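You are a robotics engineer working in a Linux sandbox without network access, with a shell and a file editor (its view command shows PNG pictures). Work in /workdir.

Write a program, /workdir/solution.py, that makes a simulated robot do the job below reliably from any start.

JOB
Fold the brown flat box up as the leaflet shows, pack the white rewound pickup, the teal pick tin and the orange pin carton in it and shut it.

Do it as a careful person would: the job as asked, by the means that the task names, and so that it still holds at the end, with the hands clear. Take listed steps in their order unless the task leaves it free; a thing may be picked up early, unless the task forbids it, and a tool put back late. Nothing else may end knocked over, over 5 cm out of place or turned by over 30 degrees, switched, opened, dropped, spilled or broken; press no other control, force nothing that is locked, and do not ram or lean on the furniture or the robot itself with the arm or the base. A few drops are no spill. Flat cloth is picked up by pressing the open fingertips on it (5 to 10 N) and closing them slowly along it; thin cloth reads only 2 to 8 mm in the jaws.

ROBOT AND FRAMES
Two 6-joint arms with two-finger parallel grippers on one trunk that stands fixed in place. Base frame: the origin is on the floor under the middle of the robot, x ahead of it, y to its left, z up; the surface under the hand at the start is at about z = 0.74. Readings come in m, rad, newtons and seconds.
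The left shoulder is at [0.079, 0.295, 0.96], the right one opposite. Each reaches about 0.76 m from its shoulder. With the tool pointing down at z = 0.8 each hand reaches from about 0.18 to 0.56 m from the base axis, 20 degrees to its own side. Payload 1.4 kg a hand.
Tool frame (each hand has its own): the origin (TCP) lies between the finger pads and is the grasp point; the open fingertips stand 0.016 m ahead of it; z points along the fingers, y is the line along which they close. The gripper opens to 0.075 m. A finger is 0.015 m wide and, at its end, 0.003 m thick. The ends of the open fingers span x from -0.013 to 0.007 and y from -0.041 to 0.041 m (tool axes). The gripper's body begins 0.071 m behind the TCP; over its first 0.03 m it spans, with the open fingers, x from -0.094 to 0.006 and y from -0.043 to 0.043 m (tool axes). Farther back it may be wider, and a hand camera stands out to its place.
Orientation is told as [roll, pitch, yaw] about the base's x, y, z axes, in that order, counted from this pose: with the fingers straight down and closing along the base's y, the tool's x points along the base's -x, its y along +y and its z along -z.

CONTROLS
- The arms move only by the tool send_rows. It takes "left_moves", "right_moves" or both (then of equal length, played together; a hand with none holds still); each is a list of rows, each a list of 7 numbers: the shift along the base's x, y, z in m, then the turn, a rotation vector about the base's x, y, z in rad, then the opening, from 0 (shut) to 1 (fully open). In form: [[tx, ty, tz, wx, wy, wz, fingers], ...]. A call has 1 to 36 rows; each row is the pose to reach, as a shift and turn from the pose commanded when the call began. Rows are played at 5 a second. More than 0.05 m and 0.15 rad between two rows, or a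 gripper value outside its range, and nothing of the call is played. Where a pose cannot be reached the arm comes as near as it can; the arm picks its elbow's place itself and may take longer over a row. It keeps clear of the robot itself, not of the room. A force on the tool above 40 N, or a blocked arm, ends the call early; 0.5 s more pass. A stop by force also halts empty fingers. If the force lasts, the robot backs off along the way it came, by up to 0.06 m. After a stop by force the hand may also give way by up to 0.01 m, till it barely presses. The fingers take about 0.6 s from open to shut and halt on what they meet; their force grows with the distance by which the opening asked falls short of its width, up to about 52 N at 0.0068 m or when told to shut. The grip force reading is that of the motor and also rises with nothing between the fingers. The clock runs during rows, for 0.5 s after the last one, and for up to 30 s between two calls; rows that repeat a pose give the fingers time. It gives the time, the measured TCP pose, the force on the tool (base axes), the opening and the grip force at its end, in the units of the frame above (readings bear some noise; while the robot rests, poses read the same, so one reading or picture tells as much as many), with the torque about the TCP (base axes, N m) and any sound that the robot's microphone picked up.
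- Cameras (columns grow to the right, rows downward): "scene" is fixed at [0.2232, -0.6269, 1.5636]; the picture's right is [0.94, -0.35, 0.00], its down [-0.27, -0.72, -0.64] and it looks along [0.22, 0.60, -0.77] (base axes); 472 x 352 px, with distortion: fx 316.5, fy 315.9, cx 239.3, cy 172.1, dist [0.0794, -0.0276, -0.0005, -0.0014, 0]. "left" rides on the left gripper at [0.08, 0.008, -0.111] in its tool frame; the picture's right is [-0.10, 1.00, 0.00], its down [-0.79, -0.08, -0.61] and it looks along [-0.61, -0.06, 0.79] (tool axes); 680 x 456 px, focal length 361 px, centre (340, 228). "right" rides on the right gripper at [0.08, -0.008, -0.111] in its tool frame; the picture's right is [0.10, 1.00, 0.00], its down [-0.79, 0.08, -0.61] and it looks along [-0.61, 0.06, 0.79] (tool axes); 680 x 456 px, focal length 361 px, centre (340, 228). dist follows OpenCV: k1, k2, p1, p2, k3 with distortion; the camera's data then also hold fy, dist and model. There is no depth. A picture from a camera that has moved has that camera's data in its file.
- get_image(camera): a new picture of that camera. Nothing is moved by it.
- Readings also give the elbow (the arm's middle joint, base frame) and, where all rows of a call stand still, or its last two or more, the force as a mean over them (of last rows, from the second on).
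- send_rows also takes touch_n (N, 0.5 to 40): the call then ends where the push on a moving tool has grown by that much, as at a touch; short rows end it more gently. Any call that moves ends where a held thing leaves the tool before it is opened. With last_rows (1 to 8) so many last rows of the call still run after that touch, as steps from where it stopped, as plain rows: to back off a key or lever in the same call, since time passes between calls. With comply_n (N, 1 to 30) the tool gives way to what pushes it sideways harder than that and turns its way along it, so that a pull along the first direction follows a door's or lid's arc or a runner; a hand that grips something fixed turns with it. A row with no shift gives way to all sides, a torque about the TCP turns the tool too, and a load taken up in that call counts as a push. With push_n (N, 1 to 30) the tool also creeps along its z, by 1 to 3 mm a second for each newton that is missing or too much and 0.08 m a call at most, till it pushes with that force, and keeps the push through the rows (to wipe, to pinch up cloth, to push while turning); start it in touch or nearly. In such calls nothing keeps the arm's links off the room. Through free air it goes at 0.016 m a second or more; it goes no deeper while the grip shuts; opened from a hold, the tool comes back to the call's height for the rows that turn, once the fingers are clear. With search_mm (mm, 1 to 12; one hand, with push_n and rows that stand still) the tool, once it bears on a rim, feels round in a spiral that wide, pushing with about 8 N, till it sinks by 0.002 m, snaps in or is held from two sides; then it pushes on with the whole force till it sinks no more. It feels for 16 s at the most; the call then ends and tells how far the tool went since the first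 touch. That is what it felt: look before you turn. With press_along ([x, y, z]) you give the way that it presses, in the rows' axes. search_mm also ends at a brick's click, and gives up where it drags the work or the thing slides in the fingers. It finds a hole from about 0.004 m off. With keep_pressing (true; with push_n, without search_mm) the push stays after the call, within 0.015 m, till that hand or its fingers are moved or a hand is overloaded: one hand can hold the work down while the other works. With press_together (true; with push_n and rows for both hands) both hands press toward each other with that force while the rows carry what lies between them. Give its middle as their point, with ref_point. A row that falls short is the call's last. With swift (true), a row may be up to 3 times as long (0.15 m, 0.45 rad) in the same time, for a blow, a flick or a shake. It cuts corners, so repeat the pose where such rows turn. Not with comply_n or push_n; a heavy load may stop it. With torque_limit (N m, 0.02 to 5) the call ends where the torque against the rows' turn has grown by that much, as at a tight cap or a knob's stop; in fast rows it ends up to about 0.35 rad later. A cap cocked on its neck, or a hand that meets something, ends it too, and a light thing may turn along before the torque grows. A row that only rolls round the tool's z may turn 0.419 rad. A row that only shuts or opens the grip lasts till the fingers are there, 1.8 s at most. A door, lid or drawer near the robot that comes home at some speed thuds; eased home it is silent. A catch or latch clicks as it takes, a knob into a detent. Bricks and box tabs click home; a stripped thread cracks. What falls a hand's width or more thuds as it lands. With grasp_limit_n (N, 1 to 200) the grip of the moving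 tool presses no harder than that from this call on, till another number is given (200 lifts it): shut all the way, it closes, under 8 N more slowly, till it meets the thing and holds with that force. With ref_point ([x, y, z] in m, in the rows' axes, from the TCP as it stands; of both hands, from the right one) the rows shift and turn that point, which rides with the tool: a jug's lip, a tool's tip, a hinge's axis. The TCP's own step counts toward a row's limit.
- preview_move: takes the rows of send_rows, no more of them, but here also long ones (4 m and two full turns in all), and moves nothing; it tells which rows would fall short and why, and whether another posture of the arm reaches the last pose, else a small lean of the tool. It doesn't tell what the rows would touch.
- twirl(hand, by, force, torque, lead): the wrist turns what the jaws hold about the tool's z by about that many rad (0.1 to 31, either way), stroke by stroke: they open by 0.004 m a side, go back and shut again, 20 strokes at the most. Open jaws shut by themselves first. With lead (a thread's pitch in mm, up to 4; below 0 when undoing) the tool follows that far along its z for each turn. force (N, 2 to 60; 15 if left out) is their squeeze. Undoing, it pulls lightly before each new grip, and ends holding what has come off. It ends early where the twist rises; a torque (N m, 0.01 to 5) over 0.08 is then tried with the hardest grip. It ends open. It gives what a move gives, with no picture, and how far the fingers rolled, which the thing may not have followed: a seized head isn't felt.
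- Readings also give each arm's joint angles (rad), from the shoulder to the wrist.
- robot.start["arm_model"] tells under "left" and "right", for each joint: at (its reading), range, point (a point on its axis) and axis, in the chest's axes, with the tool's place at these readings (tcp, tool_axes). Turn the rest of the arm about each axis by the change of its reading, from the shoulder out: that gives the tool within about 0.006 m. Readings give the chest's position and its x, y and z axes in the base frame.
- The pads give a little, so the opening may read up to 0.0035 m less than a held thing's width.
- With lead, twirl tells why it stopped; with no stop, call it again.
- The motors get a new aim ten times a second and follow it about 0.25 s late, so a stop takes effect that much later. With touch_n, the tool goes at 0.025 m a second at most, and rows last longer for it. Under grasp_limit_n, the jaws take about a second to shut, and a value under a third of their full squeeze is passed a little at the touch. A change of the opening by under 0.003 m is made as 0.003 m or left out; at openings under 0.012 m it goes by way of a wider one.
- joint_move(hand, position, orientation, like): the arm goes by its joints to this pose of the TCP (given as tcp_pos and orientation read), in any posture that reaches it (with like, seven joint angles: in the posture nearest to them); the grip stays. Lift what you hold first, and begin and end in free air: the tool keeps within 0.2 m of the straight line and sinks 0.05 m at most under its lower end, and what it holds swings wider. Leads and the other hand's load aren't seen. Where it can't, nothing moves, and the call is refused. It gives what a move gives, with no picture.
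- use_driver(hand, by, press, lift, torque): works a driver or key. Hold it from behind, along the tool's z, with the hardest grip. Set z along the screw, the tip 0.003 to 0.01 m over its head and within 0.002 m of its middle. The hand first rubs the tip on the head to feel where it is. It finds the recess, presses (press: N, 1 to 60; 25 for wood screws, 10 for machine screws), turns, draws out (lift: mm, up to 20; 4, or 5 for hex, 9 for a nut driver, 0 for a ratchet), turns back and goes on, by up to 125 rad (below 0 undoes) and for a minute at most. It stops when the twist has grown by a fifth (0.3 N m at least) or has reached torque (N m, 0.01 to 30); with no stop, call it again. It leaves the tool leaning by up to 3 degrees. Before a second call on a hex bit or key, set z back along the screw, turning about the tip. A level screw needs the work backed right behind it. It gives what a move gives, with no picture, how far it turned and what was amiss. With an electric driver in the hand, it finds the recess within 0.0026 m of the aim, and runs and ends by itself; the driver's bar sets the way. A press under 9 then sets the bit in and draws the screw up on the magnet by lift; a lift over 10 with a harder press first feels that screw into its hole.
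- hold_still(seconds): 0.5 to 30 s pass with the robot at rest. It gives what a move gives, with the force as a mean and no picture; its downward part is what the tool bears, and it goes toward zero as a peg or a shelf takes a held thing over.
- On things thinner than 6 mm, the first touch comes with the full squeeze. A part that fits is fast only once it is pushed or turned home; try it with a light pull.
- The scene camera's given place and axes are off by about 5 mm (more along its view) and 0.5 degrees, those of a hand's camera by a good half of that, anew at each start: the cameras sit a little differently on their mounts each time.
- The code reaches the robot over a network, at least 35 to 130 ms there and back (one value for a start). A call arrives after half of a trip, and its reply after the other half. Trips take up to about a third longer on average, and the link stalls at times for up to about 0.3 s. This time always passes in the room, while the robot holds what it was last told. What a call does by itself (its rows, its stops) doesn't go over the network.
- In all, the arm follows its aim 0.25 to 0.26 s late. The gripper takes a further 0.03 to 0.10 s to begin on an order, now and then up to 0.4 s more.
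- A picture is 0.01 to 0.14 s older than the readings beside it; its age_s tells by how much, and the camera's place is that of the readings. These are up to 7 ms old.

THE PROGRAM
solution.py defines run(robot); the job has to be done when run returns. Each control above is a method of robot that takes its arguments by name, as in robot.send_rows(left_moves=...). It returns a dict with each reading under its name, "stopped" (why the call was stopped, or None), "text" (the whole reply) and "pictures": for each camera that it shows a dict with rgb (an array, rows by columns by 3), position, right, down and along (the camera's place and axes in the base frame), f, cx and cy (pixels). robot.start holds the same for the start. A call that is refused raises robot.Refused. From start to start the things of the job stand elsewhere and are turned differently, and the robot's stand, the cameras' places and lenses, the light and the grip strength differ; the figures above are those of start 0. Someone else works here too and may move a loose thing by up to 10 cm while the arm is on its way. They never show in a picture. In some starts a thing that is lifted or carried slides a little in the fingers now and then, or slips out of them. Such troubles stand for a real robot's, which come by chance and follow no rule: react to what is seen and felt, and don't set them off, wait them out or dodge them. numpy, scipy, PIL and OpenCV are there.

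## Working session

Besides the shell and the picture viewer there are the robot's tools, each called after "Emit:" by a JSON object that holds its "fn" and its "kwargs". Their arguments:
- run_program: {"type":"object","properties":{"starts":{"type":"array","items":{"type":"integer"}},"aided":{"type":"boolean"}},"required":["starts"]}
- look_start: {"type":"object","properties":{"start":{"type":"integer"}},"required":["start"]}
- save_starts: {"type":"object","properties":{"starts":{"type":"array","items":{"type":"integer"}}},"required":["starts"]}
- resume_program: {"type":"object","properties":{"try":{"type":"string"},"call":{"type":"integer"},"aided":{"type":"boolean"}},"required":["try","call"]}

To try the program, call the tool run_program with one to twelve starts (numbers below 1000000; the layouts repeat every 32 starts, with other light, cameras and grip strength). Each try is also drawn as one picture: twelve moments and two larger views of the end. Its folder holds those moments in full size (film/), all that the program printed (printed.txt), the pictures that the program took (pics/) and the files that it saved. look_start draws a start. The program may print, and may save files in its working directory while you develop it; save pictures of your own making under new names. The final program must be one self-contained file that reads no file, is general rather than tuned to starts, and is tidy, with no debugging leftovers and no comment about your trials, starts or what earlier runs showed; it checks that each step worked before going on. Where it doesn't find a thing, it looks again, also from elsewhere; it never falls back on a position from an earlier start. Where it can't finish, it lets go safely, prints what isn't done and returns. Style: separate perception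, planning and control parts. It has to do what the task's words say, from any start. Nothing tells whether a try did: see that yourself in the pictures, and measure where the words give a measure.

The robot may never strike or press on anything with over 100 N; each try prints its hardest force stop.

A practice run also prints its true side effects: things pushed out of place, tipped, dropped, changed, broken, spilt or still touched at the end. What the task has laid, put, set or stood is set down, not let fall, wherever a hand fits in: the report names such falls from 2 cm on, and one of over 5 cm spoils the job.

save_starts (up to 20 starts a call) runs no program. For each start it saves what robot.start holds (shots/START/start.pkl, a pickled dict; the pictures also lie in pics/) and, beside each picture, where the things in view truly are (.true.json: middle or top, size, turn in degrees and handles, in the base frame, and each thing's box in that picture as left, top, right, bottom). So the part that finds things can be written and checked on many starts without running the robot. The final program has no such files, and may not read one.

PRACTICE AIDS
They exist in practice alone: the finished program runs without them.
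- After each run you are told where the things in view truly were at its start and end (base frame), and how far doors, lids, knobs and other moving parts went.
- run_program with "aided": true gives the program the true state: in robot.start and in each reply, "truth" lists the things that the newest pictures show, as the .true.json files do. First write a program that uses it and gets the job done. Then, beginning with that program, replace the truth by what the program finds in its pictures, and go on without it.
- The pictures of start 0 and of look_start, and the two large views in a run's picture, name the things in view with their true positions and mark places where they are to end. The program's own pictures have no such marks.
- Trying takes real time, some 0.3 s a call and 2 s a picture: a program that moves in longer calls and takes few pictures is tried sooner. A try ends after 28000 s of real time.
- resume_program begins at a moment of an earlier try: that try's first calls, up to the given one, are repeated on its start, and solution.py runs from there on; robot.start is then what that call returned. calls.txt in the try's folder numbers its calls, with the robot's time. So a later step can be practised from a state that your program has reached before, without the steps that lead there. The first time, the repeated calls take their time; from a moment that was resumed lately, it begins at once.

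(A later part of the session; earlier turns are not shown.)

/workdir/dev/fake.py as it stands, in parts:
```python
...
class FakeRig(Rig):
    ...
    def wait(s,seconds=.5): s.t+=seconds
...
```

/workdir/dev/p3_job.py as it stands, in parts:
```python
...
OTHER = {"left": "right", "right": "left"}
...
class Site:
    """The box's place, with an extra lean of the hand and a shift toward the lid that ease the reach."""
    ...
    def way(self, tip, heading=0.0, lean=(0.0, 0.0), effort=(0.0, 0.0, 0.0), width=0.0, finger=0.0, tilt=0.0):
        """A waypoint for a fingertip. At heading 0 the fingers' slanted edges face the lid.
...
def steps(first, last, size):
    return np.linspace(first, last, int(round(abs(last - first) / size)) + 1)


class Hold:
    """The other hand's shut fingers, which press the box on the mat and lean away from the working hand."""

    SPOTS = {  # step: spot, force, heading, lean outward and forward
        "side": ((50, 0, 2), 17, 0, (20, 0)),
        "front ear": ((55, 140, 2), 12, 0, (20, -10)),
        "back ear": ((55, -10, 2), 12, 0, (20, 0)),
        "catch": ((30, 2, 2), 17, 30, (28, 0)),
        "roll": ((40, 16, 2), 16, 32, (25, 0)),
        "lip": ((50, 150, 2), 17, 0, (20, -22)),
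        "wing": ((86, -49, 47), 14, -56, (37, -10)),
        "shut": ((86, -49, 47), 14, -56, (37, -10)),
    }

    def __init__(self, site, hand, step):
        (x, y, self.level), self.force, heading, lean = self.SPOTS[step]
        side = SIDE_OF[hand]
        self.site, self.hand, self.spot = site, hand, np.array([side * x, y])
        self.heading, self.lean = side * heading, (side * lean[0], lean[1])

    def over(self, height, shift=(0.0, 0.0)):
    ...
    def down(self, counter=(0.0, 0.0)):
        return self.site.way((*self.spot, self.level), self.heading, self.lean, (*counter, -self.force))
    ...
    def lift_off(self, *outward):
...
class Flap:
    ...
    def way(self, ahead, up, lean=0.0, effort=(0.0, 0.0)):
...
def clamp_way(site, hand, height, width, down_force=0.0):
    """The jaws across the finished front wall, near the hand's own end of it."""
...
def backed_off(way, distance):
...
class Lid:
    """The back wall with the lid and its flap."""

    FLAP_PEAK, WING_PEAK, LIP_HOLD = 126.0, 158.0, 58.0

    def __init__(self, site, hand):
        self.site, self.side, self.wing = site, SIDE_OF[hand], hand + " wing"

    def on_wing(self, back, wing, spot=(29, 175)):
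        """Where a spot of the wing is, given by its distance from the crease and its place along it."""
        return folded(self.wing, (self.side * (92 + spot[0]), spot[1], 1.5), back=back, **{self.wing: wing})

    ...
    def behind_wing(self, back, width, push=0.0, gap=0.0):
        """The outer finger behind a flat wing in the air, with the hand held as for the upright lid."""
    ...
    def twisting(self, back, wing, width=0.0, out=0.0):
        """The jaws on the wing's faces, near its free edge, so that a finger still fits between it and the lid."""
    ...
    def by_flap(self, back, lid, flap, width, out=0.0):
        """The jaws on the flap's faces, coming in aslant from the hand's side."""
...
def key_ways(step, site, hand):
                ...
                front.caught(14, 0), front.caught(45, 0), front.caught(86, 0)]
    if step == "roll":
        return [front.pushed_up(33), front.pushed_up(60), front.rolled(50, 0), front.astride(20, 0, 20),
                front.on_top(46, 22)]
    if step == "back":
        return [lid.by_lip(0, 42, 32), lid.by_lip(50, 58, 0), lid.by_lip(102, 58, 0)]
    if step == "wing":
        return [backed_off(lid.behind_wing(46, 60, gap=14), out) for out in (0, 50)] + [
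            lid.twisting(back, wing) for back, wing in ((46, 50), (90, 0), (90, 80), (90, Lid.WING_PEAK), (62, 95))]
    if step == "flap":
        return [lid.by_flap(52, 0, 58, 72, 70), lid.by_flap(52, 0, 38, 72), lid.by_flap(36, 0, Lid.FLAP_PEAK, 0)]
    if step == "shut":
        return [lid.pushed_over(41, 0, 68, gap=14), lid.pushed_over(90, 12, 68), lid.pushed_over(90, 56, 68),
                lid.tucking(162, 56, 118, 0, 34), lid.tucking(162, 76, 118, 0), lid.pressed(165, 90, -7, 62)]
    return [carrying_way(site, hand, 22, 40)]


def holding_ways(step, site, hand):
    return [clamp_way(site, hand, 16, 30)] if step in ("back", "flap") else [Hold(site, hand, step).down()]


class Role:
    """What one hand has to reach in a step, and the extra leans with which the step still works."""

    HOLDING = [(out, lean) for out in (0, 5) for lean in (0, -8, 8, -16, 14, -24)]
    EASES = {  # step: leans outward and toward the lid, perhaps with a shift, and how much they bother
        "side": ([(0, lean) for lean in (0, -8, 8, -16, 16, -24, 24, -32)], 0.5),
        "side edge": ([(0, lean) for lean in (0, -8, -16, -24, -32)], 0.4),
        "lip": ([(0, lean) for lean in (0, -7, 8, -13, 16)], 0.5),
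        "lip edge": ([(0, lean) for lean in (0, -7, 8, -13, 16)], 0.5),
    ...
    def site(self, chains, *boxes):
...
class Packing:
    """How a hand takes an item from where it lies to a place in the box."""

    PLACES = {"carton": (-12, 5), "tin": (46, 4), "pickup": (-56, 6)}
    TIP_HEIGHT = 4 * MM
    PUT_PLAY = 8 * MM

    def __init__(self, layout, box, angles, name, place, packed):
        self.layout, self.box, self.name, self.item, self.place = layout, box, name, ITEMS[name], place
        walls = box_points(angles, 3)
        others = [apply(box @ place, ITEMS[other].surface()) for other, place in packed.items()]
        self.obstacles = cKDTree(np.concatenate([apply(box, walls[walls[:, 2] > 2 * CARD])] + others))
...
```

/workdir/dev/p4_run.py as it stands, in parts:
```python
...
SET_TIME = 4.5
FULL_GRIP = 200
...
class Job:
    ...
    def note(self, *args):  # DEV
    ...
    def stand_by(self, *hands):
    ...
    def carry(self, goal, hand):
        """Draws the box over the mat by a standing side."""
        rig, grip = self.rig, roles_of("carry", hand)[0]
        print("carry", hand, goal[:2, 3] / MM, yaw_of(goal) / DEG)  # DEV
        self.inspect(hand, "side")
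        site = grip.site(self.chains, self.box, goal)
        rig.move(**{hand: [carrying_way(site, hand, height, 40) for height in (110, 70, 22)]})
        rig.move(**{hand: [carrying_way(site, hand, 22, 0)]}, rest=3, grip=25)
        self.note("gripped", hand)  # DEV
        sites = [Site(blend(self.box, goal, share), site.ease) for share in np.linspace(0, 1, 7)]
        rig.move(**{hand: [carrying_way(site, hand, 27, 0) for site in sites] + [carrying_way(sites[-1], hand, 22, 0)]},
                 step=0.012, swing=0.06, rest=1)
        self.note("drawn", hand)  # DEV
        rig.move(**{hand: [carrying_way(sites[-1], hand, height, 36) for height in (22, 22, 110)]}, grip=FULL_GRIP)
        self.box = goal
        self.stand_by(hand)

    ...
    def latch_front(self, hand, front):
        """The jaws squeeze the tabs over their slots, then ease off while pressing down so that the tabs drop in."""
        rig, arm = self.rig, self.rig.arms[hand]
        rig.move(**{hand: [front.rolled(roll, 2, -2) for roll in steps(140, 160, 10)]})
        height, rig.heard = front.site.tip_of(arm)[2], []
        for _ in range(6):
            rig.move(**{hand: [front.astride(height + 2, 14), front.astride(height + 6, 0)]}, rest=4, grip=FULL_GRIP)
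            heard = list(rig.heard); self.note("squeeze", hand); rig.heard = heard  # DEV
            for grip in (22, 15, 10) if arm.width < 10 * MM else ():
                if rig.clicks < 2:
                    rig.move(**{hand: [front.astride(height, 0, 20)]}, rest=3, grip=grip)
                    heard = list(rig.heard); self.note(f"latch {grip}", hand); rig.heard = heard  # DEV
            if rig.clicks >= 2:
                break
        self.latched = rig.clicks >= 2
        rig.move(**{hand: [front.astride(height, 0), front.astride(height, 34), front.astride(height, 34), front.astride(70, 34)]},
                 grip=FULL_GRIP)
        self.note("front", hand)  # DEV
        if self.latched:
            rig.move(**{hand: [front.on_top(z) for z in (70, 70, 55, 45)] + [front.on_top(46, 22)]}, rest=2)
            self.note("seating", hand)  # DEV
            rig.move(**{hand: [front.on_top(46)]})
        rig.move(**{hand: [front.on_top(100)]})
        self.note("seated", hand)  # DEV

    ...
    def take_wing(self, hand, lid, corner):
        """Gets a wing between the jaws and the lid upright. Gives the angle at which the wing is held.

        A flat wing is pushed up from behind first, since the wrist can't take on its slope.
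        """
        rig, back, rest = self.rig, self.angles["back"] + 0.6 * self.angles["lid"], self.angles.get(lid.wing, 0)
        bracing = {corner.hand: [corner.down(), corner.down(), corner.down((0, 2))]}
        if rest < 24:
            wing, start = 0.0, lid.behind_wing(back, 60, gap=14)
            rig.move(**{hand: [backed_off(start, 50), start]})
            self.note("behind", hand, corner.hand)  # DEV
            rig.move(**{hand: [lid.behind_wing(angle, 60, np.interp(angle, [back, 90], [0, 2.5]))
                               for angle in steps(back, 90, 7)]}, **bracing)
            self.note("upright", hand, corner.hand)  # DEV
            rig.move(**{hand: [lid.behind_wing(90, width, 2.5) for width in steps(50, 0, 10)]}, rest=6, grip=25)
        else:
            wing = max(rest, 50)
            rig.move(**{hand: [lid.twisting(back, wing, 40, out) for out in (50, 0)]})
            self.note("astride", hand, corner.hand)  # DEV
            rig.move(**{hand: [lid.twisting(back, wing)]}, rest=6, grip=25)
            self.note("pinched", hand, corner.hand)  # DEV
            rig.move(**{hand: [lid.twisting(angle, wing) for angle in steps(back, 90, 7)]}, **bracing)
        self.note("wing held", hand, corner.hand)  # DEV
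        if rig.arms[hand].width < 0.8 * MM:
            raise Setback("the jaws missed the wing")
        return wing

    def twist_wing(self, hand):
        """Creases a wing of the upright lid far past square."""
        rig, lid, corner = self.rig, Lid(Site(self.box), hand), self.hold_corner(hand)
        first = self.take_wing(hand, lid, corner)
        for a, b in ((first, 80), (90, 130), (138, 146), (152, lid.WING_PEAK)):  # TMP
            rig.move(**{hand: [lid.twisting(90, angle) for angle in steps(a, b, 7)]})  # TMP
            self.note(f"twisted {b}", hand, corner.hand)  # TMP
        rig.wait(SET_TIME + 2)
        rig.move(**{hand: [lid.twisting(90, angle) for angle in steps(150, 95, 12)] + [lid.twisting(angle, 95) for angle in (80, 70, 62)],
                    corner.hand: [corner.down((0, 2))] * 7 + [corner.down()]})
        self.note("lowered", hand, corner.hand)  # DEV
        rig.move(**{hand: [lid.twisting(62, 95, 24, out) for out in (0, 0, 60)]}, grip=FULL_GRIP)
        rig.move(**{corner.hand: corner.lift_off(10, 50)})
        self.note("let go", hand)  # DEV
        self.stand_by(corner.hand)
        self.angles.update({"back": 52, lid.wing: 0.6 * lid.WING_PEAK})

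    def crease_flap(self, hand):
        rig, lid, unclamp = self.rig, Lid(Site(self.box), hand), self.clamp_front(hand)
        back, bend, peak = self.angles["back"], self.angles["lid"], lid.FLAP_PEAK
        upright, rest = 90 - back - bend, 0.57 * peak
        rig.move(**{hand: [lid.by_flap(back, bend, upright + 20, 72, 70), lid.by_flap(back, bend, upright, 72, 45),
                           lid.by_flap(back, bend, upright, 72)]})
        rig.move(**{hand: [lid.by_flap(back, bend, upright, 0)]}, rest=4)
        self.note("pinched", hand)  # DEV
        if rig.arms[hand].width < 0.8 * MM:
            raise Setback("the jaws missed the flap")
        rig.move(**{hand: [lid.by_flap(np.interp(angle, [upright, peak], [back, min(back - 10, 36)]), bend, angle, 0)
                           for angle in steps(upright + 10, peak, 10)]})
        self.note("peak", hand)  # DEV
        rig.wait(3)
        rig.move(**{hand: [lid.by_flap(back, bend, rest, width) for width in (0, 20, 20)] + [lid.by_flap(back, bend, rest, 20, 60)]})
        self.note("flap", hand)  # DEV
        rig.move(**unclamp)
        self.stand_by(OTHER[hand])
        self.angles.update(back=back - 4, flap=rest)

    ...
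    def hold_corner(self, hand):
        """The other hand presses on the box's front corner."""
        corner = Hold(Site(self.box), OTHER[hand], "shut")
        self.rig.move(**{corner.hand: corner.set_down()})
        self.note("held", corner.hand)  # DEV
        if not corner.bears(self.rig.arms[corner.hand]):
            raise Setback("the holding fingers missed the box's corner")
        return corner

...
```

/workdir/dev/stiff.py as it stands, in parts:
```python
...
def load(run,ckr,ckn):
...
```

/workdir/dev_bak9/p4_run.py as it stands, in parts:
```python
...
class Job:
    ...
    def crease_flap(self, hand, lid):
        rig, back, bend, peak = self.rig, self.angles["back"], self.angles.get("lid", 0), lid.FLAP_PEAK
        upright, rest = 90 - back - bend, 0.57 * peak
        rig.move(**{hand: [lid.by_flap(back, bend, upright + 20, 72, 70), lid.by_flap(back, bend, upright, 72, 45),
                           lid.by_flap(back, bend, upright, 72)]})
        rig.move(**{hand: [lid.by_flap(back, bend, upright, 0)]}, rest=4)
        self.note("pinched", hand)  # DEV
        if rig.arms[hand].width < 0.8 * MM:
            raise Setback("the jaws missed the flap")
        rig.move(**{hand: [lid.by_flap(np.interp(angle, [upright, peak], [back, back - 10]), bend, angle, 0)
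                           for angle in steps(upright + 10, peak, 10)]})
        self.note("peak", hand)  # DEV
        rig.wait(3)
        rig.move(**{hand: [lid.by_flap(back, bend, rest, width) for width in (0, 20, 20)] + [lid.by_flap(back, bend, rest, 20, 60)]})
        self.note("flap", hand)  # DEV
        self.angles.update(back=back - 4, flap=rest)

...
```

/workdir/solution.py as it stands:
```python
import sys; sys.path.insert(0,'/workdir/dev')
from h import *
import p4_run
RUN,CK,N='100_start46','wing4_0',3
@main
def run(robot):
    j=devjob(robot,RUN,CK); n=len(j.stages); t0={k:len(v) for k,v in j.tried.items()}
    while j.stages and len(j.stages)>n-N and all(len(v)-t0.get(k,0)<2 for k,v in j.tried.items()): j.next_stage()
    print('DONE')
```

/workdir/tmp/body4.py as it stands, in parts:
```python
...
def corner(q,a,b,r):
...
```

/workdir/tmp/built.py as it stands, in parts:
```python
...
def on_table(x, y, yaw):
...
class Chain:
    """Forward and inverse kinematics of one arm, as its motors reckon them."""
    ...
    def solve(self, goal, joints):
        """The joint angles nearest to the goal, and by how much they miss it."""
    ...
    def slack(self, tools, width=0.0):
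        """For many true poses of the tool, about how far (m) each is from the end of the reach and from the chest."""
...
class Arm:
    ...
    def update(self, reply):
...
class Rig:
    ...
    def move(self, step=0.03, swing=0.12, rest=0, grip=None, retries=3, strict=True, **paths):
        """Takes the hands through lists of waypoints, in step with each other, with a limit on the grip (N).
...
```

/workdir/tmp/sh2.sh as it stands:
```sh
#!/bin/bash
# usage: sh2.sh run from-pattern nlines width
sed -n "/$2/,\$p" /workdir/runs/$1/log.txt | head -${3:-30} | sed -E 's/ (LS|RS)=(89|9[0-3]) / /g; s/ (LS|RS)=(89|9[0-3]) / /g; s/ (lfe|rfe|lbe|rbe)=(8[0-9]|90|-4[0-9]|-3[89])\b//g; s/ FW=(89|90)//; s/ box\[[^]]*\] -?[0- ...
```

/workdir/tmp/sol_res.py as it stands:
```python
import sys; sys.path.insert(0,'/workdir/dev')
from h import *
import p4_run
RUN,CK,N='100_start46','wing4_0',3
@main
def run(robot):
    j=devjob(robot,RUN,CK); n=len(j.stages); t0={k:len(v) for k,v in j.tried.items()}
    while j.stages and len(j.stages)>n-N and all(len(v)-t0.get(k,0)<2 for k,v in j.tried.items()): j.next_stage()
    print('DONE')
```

```bash
cd /workdir; tmp/sh2.sh 101_start46 "wing" 60 210 | sed -E 's/ top=[0-9]+ IW=[0-9]+//'
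```

```text
  [248] fit wing l n210 s0.93 d[-0.2,-1.8,-0.6] -0.7 
wing left 0
[249] 732s held: BW=44 lw=41 |r [84.1,-49.3,47.5] P[5.2,-1.0,-12.4] w0
[250] 735s astride: BW=44 lw=41 |l [-111.0,122.7,100.2] P[-0.8,-0.3,2.6] w40 |r [84.0,-49.1,47.6] P[4.7,-1.1,-13.1] w0
[251] 739s pinched: BW=47 lid=-1 lw=50 box[337,-7,742] -101 t1 |l [-111.1,123.3,100.4] P[-0.5,-0.4,2.2] w2 |r [84.0,-48.9,47.6] P[5.2,-1.1,-12.4] w0
[252] 742s wing held: lid=5 lw=49 |l [-112.1,34.8,117.7] P[-1.0,-4.5,0.3] w2 |r [86.1,-44.3,46.0] P[3.4,0.7,-11.2] w0
[253] 744s twisted 80: lid=6 lw=78 |l [-98.8,26.3,117.6] P[-0.0,-3.4,-1.1] w2 |r [86.1,-44.4,45.9] P[3.8,0.9,-10.6] w0
[254] 747s twisted 130: lid=6 lw=126 |l [-74.9,32.5,117.7] P[0.5,-2.9,-1.2] w2 |r [86.2,-44.3,45.9] P[3.4,0.9,-11.0] w0
[255] 748s twisted 146: lid=6 flap=-5 lw=142 |l [-69.4,37.1,117.8] P[0.7,-2.2,-1.6] w2 |r [86.2,-44.3,45.9] P[3.4,0.9,-11.0] w0
[256] 749s twisted 158.0: lid=5 flap=-12 lw=152 |l [-68.0,40.3,117.9] P[1.4,-1.6,-2.1] w2 |r [86.3,-44.2,45.9] P[2.9,1.0,-11.4] w0
[258] 761s lowered: BW=60 lid=6 flap=-1 lw=94 |l [-90.5,80.9,117.9] P[0.3,0.4,1.4] w2 |r [87.9,-46.0,45.4] P[-3.7,-1.8,-17.9] w0
[260] 765s let go: flap=-1 lw=90 |l [-85.0,68.2,174.3] P[-0.2,-0.6,2.9] w24
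  [263] fit wing l n235 s0.93 d[4.1,-1.1,0.0] 0.2 BW?=43/45 lid?=4/0 lw?=92/90
carry left [333.  -21.9] -83.0
  [266] fit side l n169 s0.88 d[0.7,-0.2,1.5] 0.0 
[268] 799s gripped: BW=45 lw=90 |l [-95.1,8.0,21.6] P[0.1,0.0,-0.2] w2
[269] 802s drawn: BW=45 lw=89 |l [-89.5,-16.3,22.0] P[0.1,0.0,-0.3] w2
  [274] fit wing r n212 s0.90 d[-4.4,2.0,-0.1] 0.3 
wing right 0
[275] 816s held: BW=45 flap=-1 lw=89 |l [-84.5,-49.6,47.1] P[-5.2,-0.6,-11.2] w0
[276] 818s behind: BW=45 flap=-1 |r [120.0,135.1,84.4] P[0.2,-0.2,0.9] w60 |l [-84.5,-49.7,47.1] P[-5.1,-0.7,-11.2] w0
[277] 820s upright: lid=5 flap=-1 lw=89 rw=2 |r [119.7,23.8,119.4] P[0.1,-1.5,0.5] w60 |l [-84.8,-47.8,47.4] P[-2.6,0.6,-13.5] w0
[278] 823s wing held: lid=4 flap=-1 lw=89 rw=-2 |r [122.3,51.9,117.9] P[0.3,-1.4,1.2] w2 |l [-84.7,-47.7,47.5] P[-2.8,0.6,-13.3] w0
[279] 828s twisted 80: lid=6 flap=-1 lw=89 rw=77 |r [103.2,26.3,117.7] P[-1.6,-2.6,-2.4] w2 |l [-84.8,-47.6,47.4] P[-2.7,0.6,-13.4] w0
[280] 831s twisted 130: lid=6 flap=-6 lw=89 rw=126 |r [82.8,29.5,119.0] P[-2.4,-2.8,-1.1] w2 |l [-84.9,-47.5,47.5] P[-1.6,0.8,-14.6] w0
[281] 832s twisted 146: lid=4 flap=-12 lw=89 rw=142 box[335,-23,743] -86 t1 |r [78.0,36.3,120.5] P[-2.8,-2.0,-2.3] w2 |l [-85.0,-47.7,47.4] P[-1.7,0.7,-14.5] w0
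[282] 833s twisted 158.0: lid=3 flap=-14 lw=89 rw=152 box[334,-24,743] -86 t1 |r [76.1,41.4,120.9] P[-3.7,-2.1,-1.8] w2 |l [-85.0,-47.8,47.4] P[-1.7,0.7,-14.6] w0
[284] 845s lowered: lid=3 flap=-1 lw=89 rw=94 box[338,-21,743] -84 t1 |r [92.5,83.9,119.0] P[-0.8,0.1,0.4] w2 |l [-84.8,-49.4,47.4] P[-1.7,-1.6,-14.9] w0
[286] 849s let go: lid=1 flap=-1 lw=89 rw=90 |r [86.6,70.3,173.9] P[-0.0,-1.0,3.3] w24
  [289] fit wing r n211 s0.89 d[1.6,-0.5,-1.0] -0.6 BW?=40/46 lid?=6/1 rw?=90/90
  [292] fit flap l n226 s0.90 d[3.0,-1.3,-0.5] -0.5 lw=97/89
flap left 0
[297] 897s pinched: BW=40 lid=4 flap=37 lw=89 rw=90 |l [-41.3,163.3,113.1] P[-1.1,-0.8,0.0] w6
[298] 901s peak: BW=31 lid=2 flap=128 lw=89 rw=90 |l [-40.5,168.1,85.0] P[-0.3,-0.2,1.0] w2
[300] 908s flap: BW=39 lid=1 flap=73 lw=89 rw=90 |l [-79.8,137.4,150.5] P[-1.7,-2.5,2.4] w20
  [304] fit flap l n239 s0.89 d[0.2,-1.1,-0.5] -1.0 BW?=37/39 lid?=3/1 flap?=74/73 lw=108/89
DONE
```

```bash
cd /workdir; python3 - <<'E'
p='dev/p3_job.py'; s=open(p).read()
s=s.replace('126.0, 158.0, 58.0','126.0, 166.0, 58.0').replace('spot=(29, 175)','spot=(29, 173)')
s=s.replace('PLACES = {"carton": (-12, 5), "tin": (46, 4), "pickup": (-56, 6)}','PLACES = {"pickup": (-59, 6), "tin": (47, 4), "carton": (-13, 5)}')
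open(p,'w').write(s)
p='dev/p4_run.py'; s=open(p).read()
s=s.replace('rest=6, grip=25)','rest=4, grip=FULL_GRIP)').replace('(138, 146), (152, lid.WING_PEAK)','(138, 150), (154, 158), (162, lid.WING_PEAK)')
open(p,'w').write(s)
E
sed -i "s/'wing4_0',3/'wing4_0',4/" tmp/sol_res.py; cp tmp/sol_res.py solution.py
```

```text
(no output)
```

Emit:
{"fn": "resume_program", "kwargs": {"try": "100_start46", "call": 237, "aided": true}}

```text
start 46: the program ran to its end; ended at 1102 s after 134 calls; force stops 0; side effects: none; picture: runs/102_start46/film.png
truly, at the start (base frame, m): brown flat box middle [0.489, -0.052, 0.741], turned 83.0 degrees; white rewound pickup middle [0.452, 0.113, 0.749], turned 16.0 degrees; brown flat box inside top [0.487, -0.052, 0.743], turned 83.0 degrees; teal pick tin middle [0.526, -0.282, 0.748], turned -173.0 degrees; orange pin carton middle [0.336, -0.343, 0.748], turned -140.0 degrees; brown flat box right lid wing middle [0.348, 0.072, 0.741], turned to 0.0 degrees (shut 90.0, open 0.0); brown flat box lid flap middle [0.27, -0.027, 0.741], turned to 0.0 degrees (shut 90.0, open 0.0); brown flat box lid middle [0.338, -0.035, 0.741], turned to -0.0 degrees (shut 90.0, open 0.0); brown flat box left lid wing middle [0.324, -0.141, 0.741], turned to 0.0 degrees (shut 90.0, open 0.0); brown flat box left back ear middle [0.398, -0.16, 0.741], turned to 0.0 degrees (shut 90.0, open 0.0); brown flat box right back ear middle [0.425, 0.074, 0.741], turned to 0.0 degrees (shut 90.0, open 0.0); brown flat box back wall middle [0.411, -0.043, 0.741], turned to -0.0 degrees (shut 90.0, open 0.0); brown flat box left side middle [0.475, -0.169, 0.741], turned to 0.0 degrees (shut 90.0, open 0.0); small valve middle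 [0.408, -0.429, 0.778], turned -90.0 degrees; brown flat box right side middle [0.502, 0.065, 0.741], turned to 0.0 degrees (shut 90.0, open 0.0); small valve middle [0.47, -0.429, 0.778], turned -90.0 degrees
truly, at the end (base frame, m): brown flat box middle [0.345, -0.048, 0.741], turned -81.0 degrees; brown flat box inside top [0.347, -0.047, 0.743], turned -81.0 degrees; brown flat box right side middle [0.36, -0.142, 0.763], turned to 91.5 degrees (shut 90.0, open 0.0); brown flat box right lid wing middle [0.365, -0.138, 0.766], turned to 90.5 degrees (shut 90.0, open 0.0); brown flat box left lid wing middle [0.336, 0.044, 0.766], turned to 89.7 degrees (shut 90.0, open 0.0); brown flat box left side middle [0.33, 0.047, 0.763], turned to 91.7 degrees (shut 90.0, open 0.0); brown flat box right front ear middle [0.303, -0.124, 0.762], turned to 89.6 degrees (shut 90.0, open 0.0); brown flat box lid middle [0.352, -0.047, 0.781], turned to 96.3 degrees (shut 90.0, open 0.0); brown flat box wall top middle [0.292, -0.056, 0.785], turned to 86.9 degrees (shut 90.0, open 0.0); brown flat box back wall middle [0.402, -0.039, 0.763], turned to 87.3 degrees (shut 90.0, open 0.0); brown flat box inner wall middle [0.296, -0.056, 0.764], turned to 92.1 degrees (shut 90.0, open 0.0); brown flat box lid flap middle [0.3, -0.055, 0.761], turned to 83.2 degrees (shut 90.0, open 0.0); brown flat box front wall middle [0.289, -0.057, 0.763], turned to 89.3 degrees (shut 90.0, open 0.0); small valve middle [0.47, -0.429, 0.778], turned -90.0 degrees; valve block middle [0.47, -0.455, 0.749], turned -90.0 degrees; small valve middle [0.532, -0.429, 0.778], turned -90.0 degrees
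truly, parts that move: brown flat box right lid wing turns from 90 (shut) to 0 (open) degrees: 0 at the start, -2.7 to 154.7 on the way, 90.5 at the end; brown flat box lid flap turns from 90 (shut) to 0 (open) degrees: 0 at the start, -15.7 to 127.3 on the way, 83.2 at the end; brown flat box lid turns from 90 (shut) to 0 (open) degrees: -0 at the start, -0.4 to 96.4 on the way, 96.3 at the end; brown flat box left lid wing turns from 90 (shut) to 0 (open) degrees: 0 at the start, 0 to 158.8 on the way, 89.7 at the end; brown flat box left back ear turns from 90 (shut) to 0 (open) degrees: 0 at the start, 0 to 89.5 on the way, 89.4 at the end; brown flat box right back ear turns from 90 (shut) to 0 (open) degrees: 0 at the start, 0 to 90.1 on the way, 89.4 at the end; brown flat box back wall turns from 90 (shut) to 0 (open) degrees: -0 at the start, -0 to 90.6 on the way, 87.3 at the end; brown flat box left side turns from 90 (shut) to 0 (open) degrees: 0 at the start, 0 to 91.8 on the way, 91.7 at the end
DONE
```

```bash
cd /workdir; tmp/sh2.sh 102_start46 "wing" 100 190 | sed -E 's/ top=[0-9]+ IW=[0-9]+//; s/ \|[lr] \[-?8[0-9.]+,-4[0-9.]+,4[0-9.]+\].*//' | grep -v "behind\|upright\|astride\|twisted 80"
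```

```text
  [248] fit wing l n205 s0.90 d[1.4,0.1,-0.8] -0.4 
wing left 0
[249] 735s held: BW=44 lw=41 |r [85.2,-51.2,47.0] P[1.8,-0.3,-14.5] w0
[251] 740s pinched: BW=47 lw=50 |l [-112.5,122.0,98.3] P[0.6,0.2,0.4] w2 |r [85.2,-51.1,47.4] P[0.7,-0.3,-15.4] w0
[252] 742s wing held: lw=51 box[347,58,743] -101 t1 |l [-110.6,38.6,119.1] P[-0.6,-5.4,-0.8] w2 |r [85.1,-50.4,47.4] P[0.6,1.8,-15.6] w0
[254] 748s twisted 130: lid=1 lw=128 |l [-78.4,34.4,116.9] P[2.3,-4.4,-1.1] w2
[255] 749s twisted 150: flap=-6 lw=147 |l [-73.7,39.5,116.9] P[3.0,-3.7,-0.0] w2
[256] 750s twisted 158: lid=1 flap=-11 lw=154 |l [-73.6,40.6,117.5] P[2.9,-1.4,-2.8] w2
[257] 751s twisted 166.0: BW=86 lid=1 flap=-14 lw=159 box[339,64,743] -96 t1 |l [-73.9,40.8,118.5] P[4.1,-1.5,-1.7] w2
[259] 763s lowered: BW=64 lid=2 flap=-1 lw=96 |l [-92.1,83.7,116.8] P[0.8,-1.2,2.5] w2
[261] 767s let go: lid=1 flap=-1 lw=94 |l [-87.3,68.1,173.0] P[0.3,-1.0,3.0] w24
  [264] fit wing l n217 s0.85 d[-4.4,2.5,-1.9] -1.3 BW?=41/46 lid?=5/1 lw?=97/94
carry left [347.  -48.1] -80.0
  [267] fit side l n181 s0.97 d[-0.1,0.3,0.5] 0.1 
[269] 807s gripped: BW=46 lid=1 lw=89 |l [-97.8,7.8,22.2] P[-0.1,-0.1,0.9] w2
[270] 810s drawn: BW=46 lid=1 lw=89 |l [9.9,-3.3,22.7] P[0.1,-0.1,-0.1] w2
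  [275] fit wing r n212 s0.91 d[-4.6,3.3,-0.7] 0.2 lw=97/89
wing right 0
[276] 824s held: BW=45 flap=-1 lw=89
[279] 832s wing held: lid=3 flap=-1 lw=89 rw=-3 |r [123.4,51.5,116.5] P[-1.5,-0.5,-1.2] w2
[281] 839s twisted 130: lid=9 flap=-6 lw=89 rw=127 box[350,-49,742] -83 t1 |r [82.0,31.6,117.3] P[-2.4,-3.5,-0.3] w2
[282] 841s twisted 150: lid=7 flap=-15 lw=89 rw=147 box[351,-49,743] -83 t1 |r [75.3,39.0,118.7] P[-2.4,-2.6,-1.6] w2
[283] 842s twisted 158: lid=5 flap=-16 lw=89 rw=152 box[350,-49,744] -83 t2 |r [74.1,42.4,120.3] P[-2.7,-1.9,-3.4] w2
[284] 843s twisted 166.0: lid=5 flap=-14 lw=89 rw=154 box[347,-51,746] -85 t2 |r [75.3,43.2,122.2] P[-3.6,-1.1,-4.7] w3
[286] 855s lowered: lid=3 flap=-3 lw=89 rw=94 box[354,-47,743] -81 t1 |r [92.6,82.8,117.7] P[-1.0,-0.7,1.7] w2
[288] 859s let go: lid=1 flap=-3 lw=89 rw=92 |r [87.3,68.8,173.5] P[-0.2,-0.6,1.9] w24
  [291] fit wing r n225 s0.90 d[2.9,0.6,-1.2] -0.7 BW?=40/46 lid?=5/1 rw?=92/92 lw=97/89
  [294] fit flap l n250 s0.99 d[2.2,-2.1,-0.9] -0.4 lw=101/89
flap left 0
[299] 906s pinched: BW=40 lid=4 flap=41 lw=89 rw=92 |l [-41.8,163.2,112.0] P[0.3,0.0,-1.0] w5
[300] 910s peak: BW=29 lid=4 flap=127 lw=89 rw=92 |l [-41.1,167.4,84.3] P[1.9,4.4,-0.8] w2
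[302] 917s flap: BW=39 lid=1 flap=72 lw=89 rw=92 |l [-79.4,137.7,150.5] P[-1.4,-1.8,1.6] w20
  [306] fit flap l n244 s0.95 d[1.0,-1.8,-1.0] -1.2 BW?=34/39 lid?=5/1 flap?=100/72 lw=104/89
pickup left [0.5 1.6]
[313] 959s picked: BW=39 lid=1 flap=72 lw=89 |l [-174.4,131.1,4.1] P[-0.0,-0.4,0.4] w18
[314] 962s over: BW=39 lid=1 flap=72 lw=89 |l [-59.1,3.3,62.1] P[-0.5,-0.0,0.6] w18
[316] 965s put: BW=39 lid=1 flap=72 lw=89 |l [-60.9,3.4,7.9] P[0.7,1.3,-4.6] w18
  [319] fit side l n157 s0.74 d[0.9,-0.0,0.7] 0.4 lw=98/89 flap=114/72
[319] 971s packed: BW=39 lid=1 flap=72 lw=89 |l [-71.5,1.0,150.5] P[-0.1,-0.2,0.6] w0
  in box pickup [-55.2   4.8]
tin right [-1.4  2.5]
[326] 994s picked: rw=92 |r [258.5,147.9,3.4] P[0.0,0.3,-1.0] w46
[327] 997s over: BW=39 lid=1 flap=72 rw=92 |r [46.0,3.8,62.1] P[-0.3,-0.0,-0.3] w46
[329] 1000s put: BW=39 lid=1 flap=72 rw=92 |r [47.0,2.6,8.3] P[-0.3,0.7,-4.7] w46
  [332] fit side r n144 s0.69 d[-6.8,-0.4,-4.5] 0.0 lw=100/89 flap=103/72
[332] 1007s packed: BW=39 lid=1 flap=72 rw=92 |r [75.9,0.8,148.9] P[0.3,0.1,0.6] w0
  in box tin [52.2  1.2]
carton right [ 16.3 -13.6]
[339] 1030s picked: |r [311.8,-40.4,5.2] P[0.2,0.0,-2.6] w33
[340] 1034s over: BW=39 lid=1 lw=89 |r [-15.6,5.0,60.8] P[0.4,0.1,0.6] w33
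[342] 1036s put: BW=39 lid=1 lw=89 |r [-14.0,4.9,7.9] P[0.2,0.1,-3.2] w33
  [345] fit side r n156 s0.77 d[3.3,3.7,1.9] -0.2 lw=97/89 flap=106/72
[348] 1054s packed: BW=39 lid=1 flap=72 lw=89 |r [-8.2,-10.4,180.3] P[0.1,-0.3,-0.0] w74
  in box carton [-18.1   1.7]
  [351] fit shut l n237 s0.90 d[2.1,-2.9,1.4] -0.2 lw=105/89 flap=99/72
shut left 0
[352] 1066s held: BW=39 lid=1 lw=89 rw=92
[355] 1073s over: BW=91 lid=56 flap=72 lw=90 rw=92 |l [-10.2,-30.5,83.8] P[-1.2,-1.4,0.1] w75
[356] 1075s bent [1.1 1.3 0.9] 1.5: BW=85 lid=67 flap=116 lw=90 rw=92 |l [-13.1,-15.2,72.9] P[-0.1,1.4,-0.9] w41
[357] 1077s bent [ 0.6 -2.9 -0.9] 1.8: BW=83 lid=65 flap=117 lw=90 rw=92 |l [-12.6,-11.0,74.7] P[0.6,1.2,-2.2] w43
[358] 1078s bent [ 0.2 -1.9 -0.3] 1.1: BW=82 lid=66 flap=117 lw=90 rw=92 |l [-12.2,-12.0,74.1] P[-0.2,-0.3,-0.7] w43
[359] 1079s bent [ 0.  -1.6 -0.2] 0.6: BW=85 lid=72 flap=121 lw=90 rw=91 |l [-12.0,-16.0,64.0] P[0.5,0.2,-1.9] w40
[360] 1080s bent [-0.4 -1.4 -0.9] 0.2: BW=85 lid=76 flap=121 lw=90 rw=91 |l [-11.6,-17.4,60.5] P[-0.6,-0.7,-1.0] w40
[361] 1080s dipped [-0.3 -0.6 -0.6]: BW=85 lid=79 flap=120 lw=90 rw=91 |l [-11.7,-19.3,55.9] P[-0.7,-1.1,-0.9] w40
[364] 1084s low [-0.5  0.1  0.4]: BW=86 lid=84 flap=119 lw=90 rw=91 |l [-11.5,-20.5,49.6] P[-0.6,-0.5,-0.4] w40
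[365] 1087s peeled: BW=87 lid=88 flap=90 lw=90 rw=91 |l [-11.7,-26.6,50.1] P[-1.1,-2.6,0.0] w56
[366] 1088s pressed: BW=87 lid=96 flap=83 lw=90 rw=90 |l [-13.0,-26.5,45.2] P[-1.0,-2.8,-4.9] w62
[368] 1098s shut: BW=87 lid=96 flap=83 lw=90 rw=90 |l [-12.3,-34.0,117.0] P[0.2,-0.3,0.9] w62
  [371] fit shut l n283 s0.97 d[0.4,-6.5,-0.4] 1.4 BW?=86/87 lid?=91/96 lw=97/90 flap=66/83
DONE
```

```bash
cd /workdir; python3 - <<'E'
p='dev/p3_job.py'; s=open(p).read()
s=s.replace('126.0, 166.0, 58.0','126.0, 163.0, 58.0')
s=s.replace('''        "wing": ((86, -49, 47), 14, -56, (37, -10)),
        "shut": ((86, -49, 47), 14, -56, (37, -10)),
''','''        "corner": ((86, -49, 47), 14, -56, (37, -10)),
''')
old=s[s.index('def holding_ways('):s.index('class Role:')]
new='''def holding_ways(step, site, hand):
    if step in ("back", "flap"):
        return [clamp_way(site, hand, 16, 30)]
    return [Hold(site, hand, "corner" if step in ("wing", "shut") else step).down()]


'''
s=s.replace(old,new)
s=s.replace('(90, Lid.WING_PEAK), (62, 95))]','(90, Lid.WING_PEAK), (62, 100))]')
open(p,'w').write(s)
p='dev/p4_run.py'; s=open(p).read()
s=s.replace('Hold(Site(self.box), OTHER[hand], "shut")','Hold(Site(self.box), OTHER[hand], "corner")')
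old=s[s.index('        for a, b in ((first, 80)'):s.index('''        rig.move(**{corner.hand: corner.lift_off(10, 50)})
        self.note("let go", hand)  # DEV
        self.stand_by(corner.hand)
        self.angles.update({"back": 52''')]
new='''        rig.move(**{hand: [lid.twisting(90, angle) for angle in steps(first, lid.WING_PEAK, 7)]})
        self.note("twisted", hand, corner.hand)  # DEV
        rig.wait(SET_TIME + 2)
        rig.move(**{hand: [lid.twisting(90, angle) for angle in steps(150, 100, 12)] + [lid.twisting(angle, 100) for angle in (80, 70, 62)],
                    corner.hand: [corner.down((0, 2))] * 6 + [corner.down()]})
        rig.move(**{hand: [lid.twisting(62, 100, 24, out) for out in (0, 0, 60)]})
'''
s=s.replace(old,new)
s=s.replace('{"back": 52, lid.wing: 0.6 * lid.WING_PEAK}','{"back": 46, lid.wing: 0.57 * lid.WING_PEAK}')
s=s.replace('''        site = grip.site(self.chains, self.box, goal)
''','''        site = grip.site(self.chains, self.box, goal)
        if self.angles.get(hand + " wing", 0) > 20:
            site.ease[2] = -18  # Out of the wing's way.
''')
s=s.replace('[back, min(back - 10, 36)]','[back, back - 10]')
open(p,'w').write(s)
p='dev/p3_job.py'; s=open(p).read()
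s=s.replace('[lid.by_flap(52, 0, 58, 72, 70), lid.by_flap(52, 0, 38, 72), lid.by_flap(36, 0, Lid.FLAP_PEAK, 0)]','[lid.by_flap(44, 0, 66, 72, 70), lid.by_flap(44, 0, 46, 72), lid.by_flap(34, 0, Lid.FLAP_PEAK, 0)]')
open(p,'w').write(s)
E
cd dev; (python3 fake.py 14 8 24 > ../tmp/f1.txt 2>&1 &) ; python3 fake.py 20 1 4 > ../tmp/f2.txt 2>&1; sleep 20; cat ../tmp/f1.txt ../tmp/f2.txt
```

```text
14 481 touch/r{lbody: 7} >l(373,-66,-87) back/l{rbody: 7} back/r{lbody: 7} touch/r{rbody: 8} hooked/r{rbody: 7} up/r{rbody: 7} rolled/l{rbody: 6, hands: 3} r130/l{rbody: 8, hands: 1} >l(386,27,-93) GIVEUP setback wing: the left hand is out of reach at [0.5 0.2 0.9] at (('wing',), ('left',))
8 728 >l(307,92,-94) touch/r{lbody: 7} back/l{rbody: 7} back/r{lbody: 7} >l(327,72,-44) touch/r{lbody: 7} rolled/r{lbody: 6} r130/r{lbody: 7, hands: 6} >l(300,66,-97) >l(326,12,-77) gripped/l{lbody: 6} peak/r{rbody: 2} flap/r{rbody: 2} upright/r{rbody: 4}
24 546 >l(347,115,-90) touch/r{lbody: 7} back/l{rbody: 7} back/r{lbody: 7} >l(333,115,-110) touch/l{lbody: 8} hooked/l{lbody: 6} up/l{lbody: 6} rolled/l{rbody: 6, hands: 3} r130/l{rbody: 8, hands: 1} >l(333,115,-93) >l(326,22,-77) gripped/l{lbody: 6} GIVEUP setback wing: the right hand is out of reach at [ 0.5 -0.1  0.9] at (('wing',), ('right',))
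20 718 >r(347,111,-90) touch/l{rbody: 7} back/l{rbody: 7} back/r{lbody: 7} >l(333,164,-110) touch/l{lbody: 8} hooked/l{lbody: 6} up/l{lbody: 6} rolled/l{rbody: 6, hands: 3} r130/l{rbody: 8, hands: 1} >l(333,164,-90) >l(326,10,-77) gripped/l{lbody: 6} upright/r{rroom: 4} wing held/r{rroom: 8} peak/r{rbody: 2} flap/r{rbody: 2} upright/r{rbody: 4}
1 711 >r(373,76,-93) touch/l{rbody: 7} back/l{rbody: 7} back/r{lbody: 7} touch/l{lbody: 8} hooked/l{lbody: 7} up/l{lbody: 7} rolled/l{rbody: 6, hands: 3} r130/l{rbody: 8, hands: 1} astride/l{lsl: -3} >l(347,-4,-80) gripped/l{lbody: 6} peak/l{lbody: 2} flap/l{lbody: 2} upright/l{lbody: 4}
4 430 >l(366,111,-96) touch/r{lbody: 7} back/l{rbody: 7} back/r{rsl: 8, lbody: 7} touch/l{lbody: 8} hooked/l{lbody: 6} up/l{lbody: 6} rolled/l{rbody: 6, hands: 3} r130/l{rbody: 8, hands: 1} GIVEUP setback wing: the left hand is out of reach at [0.5 0.2 0.9] at (('wing',), ('left',))
```

```bash
cd /workdir; cat > tmp/wg6.py <<'E'
import sys; sys.path.insert(0,'/workdir/dev')
from p3_job import *
import pickle
np.set_printoptions(precision=0,suppress=True,linewidth=200)
st=pickle.load(open('/workdir/shots/0/start.pkl','rb'))
ch={h:Chain(st,h) for h in HANDS}
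for hand,boxes in (('left',[(386,27,-93),(366,111,-96),(373,76,-93),(333,115,-93),(300,66,-97),(360,-31,-103)]),('right',[(326,22,-77),(326,12,-77),(347,-4,-80),(347,-48,-80),(326,10,-77)])):
    B=np.array([on_table(x*MM,y*MM,w*DEG) for x,y,w in boxes]); l=Lid(Site(np.eye(4)),hand); print(hand,boxes)
    for nm,w in [(f'A out{o}',backed_off(l.behind_wing(46,60,gap=14),o)) for o in (0,50)]+[(f'B {b} {w} out{o}',l.twisting(b,w,40,o)) for b,w,o in ((46,50,0),(46,50,25),(46,50,50),(40,50,50),(46,80,0),(46,80,50),(90,0,0),(90,50,0),(90,80,0),(90,120,0),(90,163,0),(62,100,0),(62,100,60))]:
        T=B@w.pose; c=ch[hand]
        q=[c.solve(t,c.home) for t in T]
        print(f'  {nm:18}',np.minimum(c.slack(T,w.width)/MM,99),np.array([m for _,m in q])/MM, [int(np.argmin(np.minimum(j-c.limits[:,0],c.limits[:,1]-j)))+1 for j,_ in q])
E
python3 tmp/wg6.py
```

```text
left [(386, 27, -93), (366, 111, -96), (373, 76, -93), (333, 115, -93), (300, 66, -97), (360, -31, -103)]
  A out0             [48. 49. 62. 54. 69. 22.] [0. 0. 0. 0. 0. 0.] [4, 6, 4, 6, 6, 4]
  A out50            [36. 23. 41. 40. 54. 11.] [0. 0. 0. 0. 0. 0.] [4, 4, 4, 6, 6, 4]
  B 46 50 out0       [ -1.  12.  15.  49.  63. -27.] [ 0.  0.  0.  0.  0. 24.] [4, 4, 4, 4, 4, 4]
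  B 46 50 out25      [-16.  -3.   8.  34.  49. -33.] [14.  0.  0.  0.  0. 24.] [4, 4, 4, 4, 4, 4]
  B 46 50 out50      [-24. -41. -11.  18.  35. -40.] [ 9. 24. 12.  0.  0. 32.] [3, 4, 4, 4, 4, 4]
  B 40 50 out50      [-41. -46. -39. -11.  11. -67.] [ 40. 100.  44.  12.   0.  49.] [4, 4, 4, 4, 4, 4]
  B 46 80 out0       [  6.  37.  31.  74.  80. -19.] [ 0.  0.  0.  0.  0. 19.] [4, 4, 4, 4, 4, 4]
  B 46 80 out50      [-11.  23.  18.  49.  55. -30.] [12.  0.  0.  0.  0. 22.] [4, 4, 4, 4, 4, 4]
  B 90 0 out0        [93. 46. 71. 51. 69. 82.] [0. 0. 0. 0. 0. 0.] [4, 6, 6, 6, 6, 4]
  B 90 50 out0       [99. 99. 99. 99. 88. 99.] [0. 0. 0. 0. 0. 0.] [3, 3, 3, 3, 3, 3]
  B 90 80 out0       [99. 99. 99. 69. 53. 99.] [0. 0. 0. 0. 0. 0.] [3, 3, 3, 3, 3, 3]
  B 90 120 out0      [99. 99. 99. 80. 57. 99.] [0. 0. 0. 0. 0. 0.] [4, 3, 5, 3, 3, 4]
  B 90 163 out0      [ 5. 39. 18. 23.  5. -1.] [0. 0. 0. 0. 0. 0.] [6, 6, 6, 6, 6, 4]
  B 62 100 out0      [57. 99. 88. 99. 99. 34.] [0. 0. 0. 0. 0. 0.] [4, 4, 4, 4, 4, 4]
  B 62 100 out60     [44. 76. 67. 82. 79. 23.] [0. 0. 0. 0. 0. 0.] [4, 4, 4, 4, 4, 4]
right [(326, 22, -77), (326, 12, -77), (347, -4, -80), (347, -48, -80), (326, 10, -77)]
  A out0             [56. 59. 54. 59. 59.] [0. 0. 0. 0. 0.] [4, 4, 4, 4, 4]
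  A out50            [44. 46. 41. 37. 46.] [0. 0. 0. 0. 0.] [4, 4, 4, 4, 4]
  B 46 50 out0       [ 7. 10.  5. 13. 10.] [0. 0. 0. 0. 0.] [4, 4, 4, 4, 4]
  B 46 50 out25      [ 1.  3. -1.  5.  4.] [0. 0. 0. 0. 0.] [4, 4, 4, 4, 4]
  B 46 50 out50      [-25. -15. -27. -19. -13.] [18. 20. 71. 30. 17.] [4, 4, 4, 4, 4]
  B 40 50 out50      [-33. -33. -36. -40. -33.] [68. 72. 45. 51. 73.] [4, 4, 4, 4, 4]
  B 46 80 out0       [14. 19. 15. 30. 20.] [0. 0. 0. 0. 0.] [4, 4, 4, 4, 4]
  B 46 80 out50      [ 2.  6.  3. 17.  7.] [0. 0. 0. 0. 0.] [4, 4, 4, 4, 4]
  B 90 0 out0        [93. 88. 87. 66. 87.] [0. 0. 0. 0. 0.] [4, 6, 6, 6, 6]
  B 90 50 out0       [99. 99. 99. 99. 99.] [0. 0. 0. 0. 0.] [3, 3, 3, 3, 3]
  B 90 80 out0       [81. 81. 92. 92. 81.] [0. 0. 0. 0. 0.] [3, 3, 3, 3, 3]
  B 90 120 out0      [77. 77. 92. 92. 77.] [0. 0. 0. 0. 0.] [4, 4, 4, 5, 5]
  B 90 163 out0      [ 4.  6.  8. 22.  7.] [0. 0. 0. 0. 0.] [6, 6, 6, 6, 6]
  B 62 100 out0      [65. 71. 68. 89. 72.] [0. 0. 0. 0. 0.] [4, 4, 4, 4, 4]
  B 62 100 out60     [51. 57. 54. 69. 58.] [0. 0. 0. 0. 0.] [4, 4, 4, 4, 4]
```

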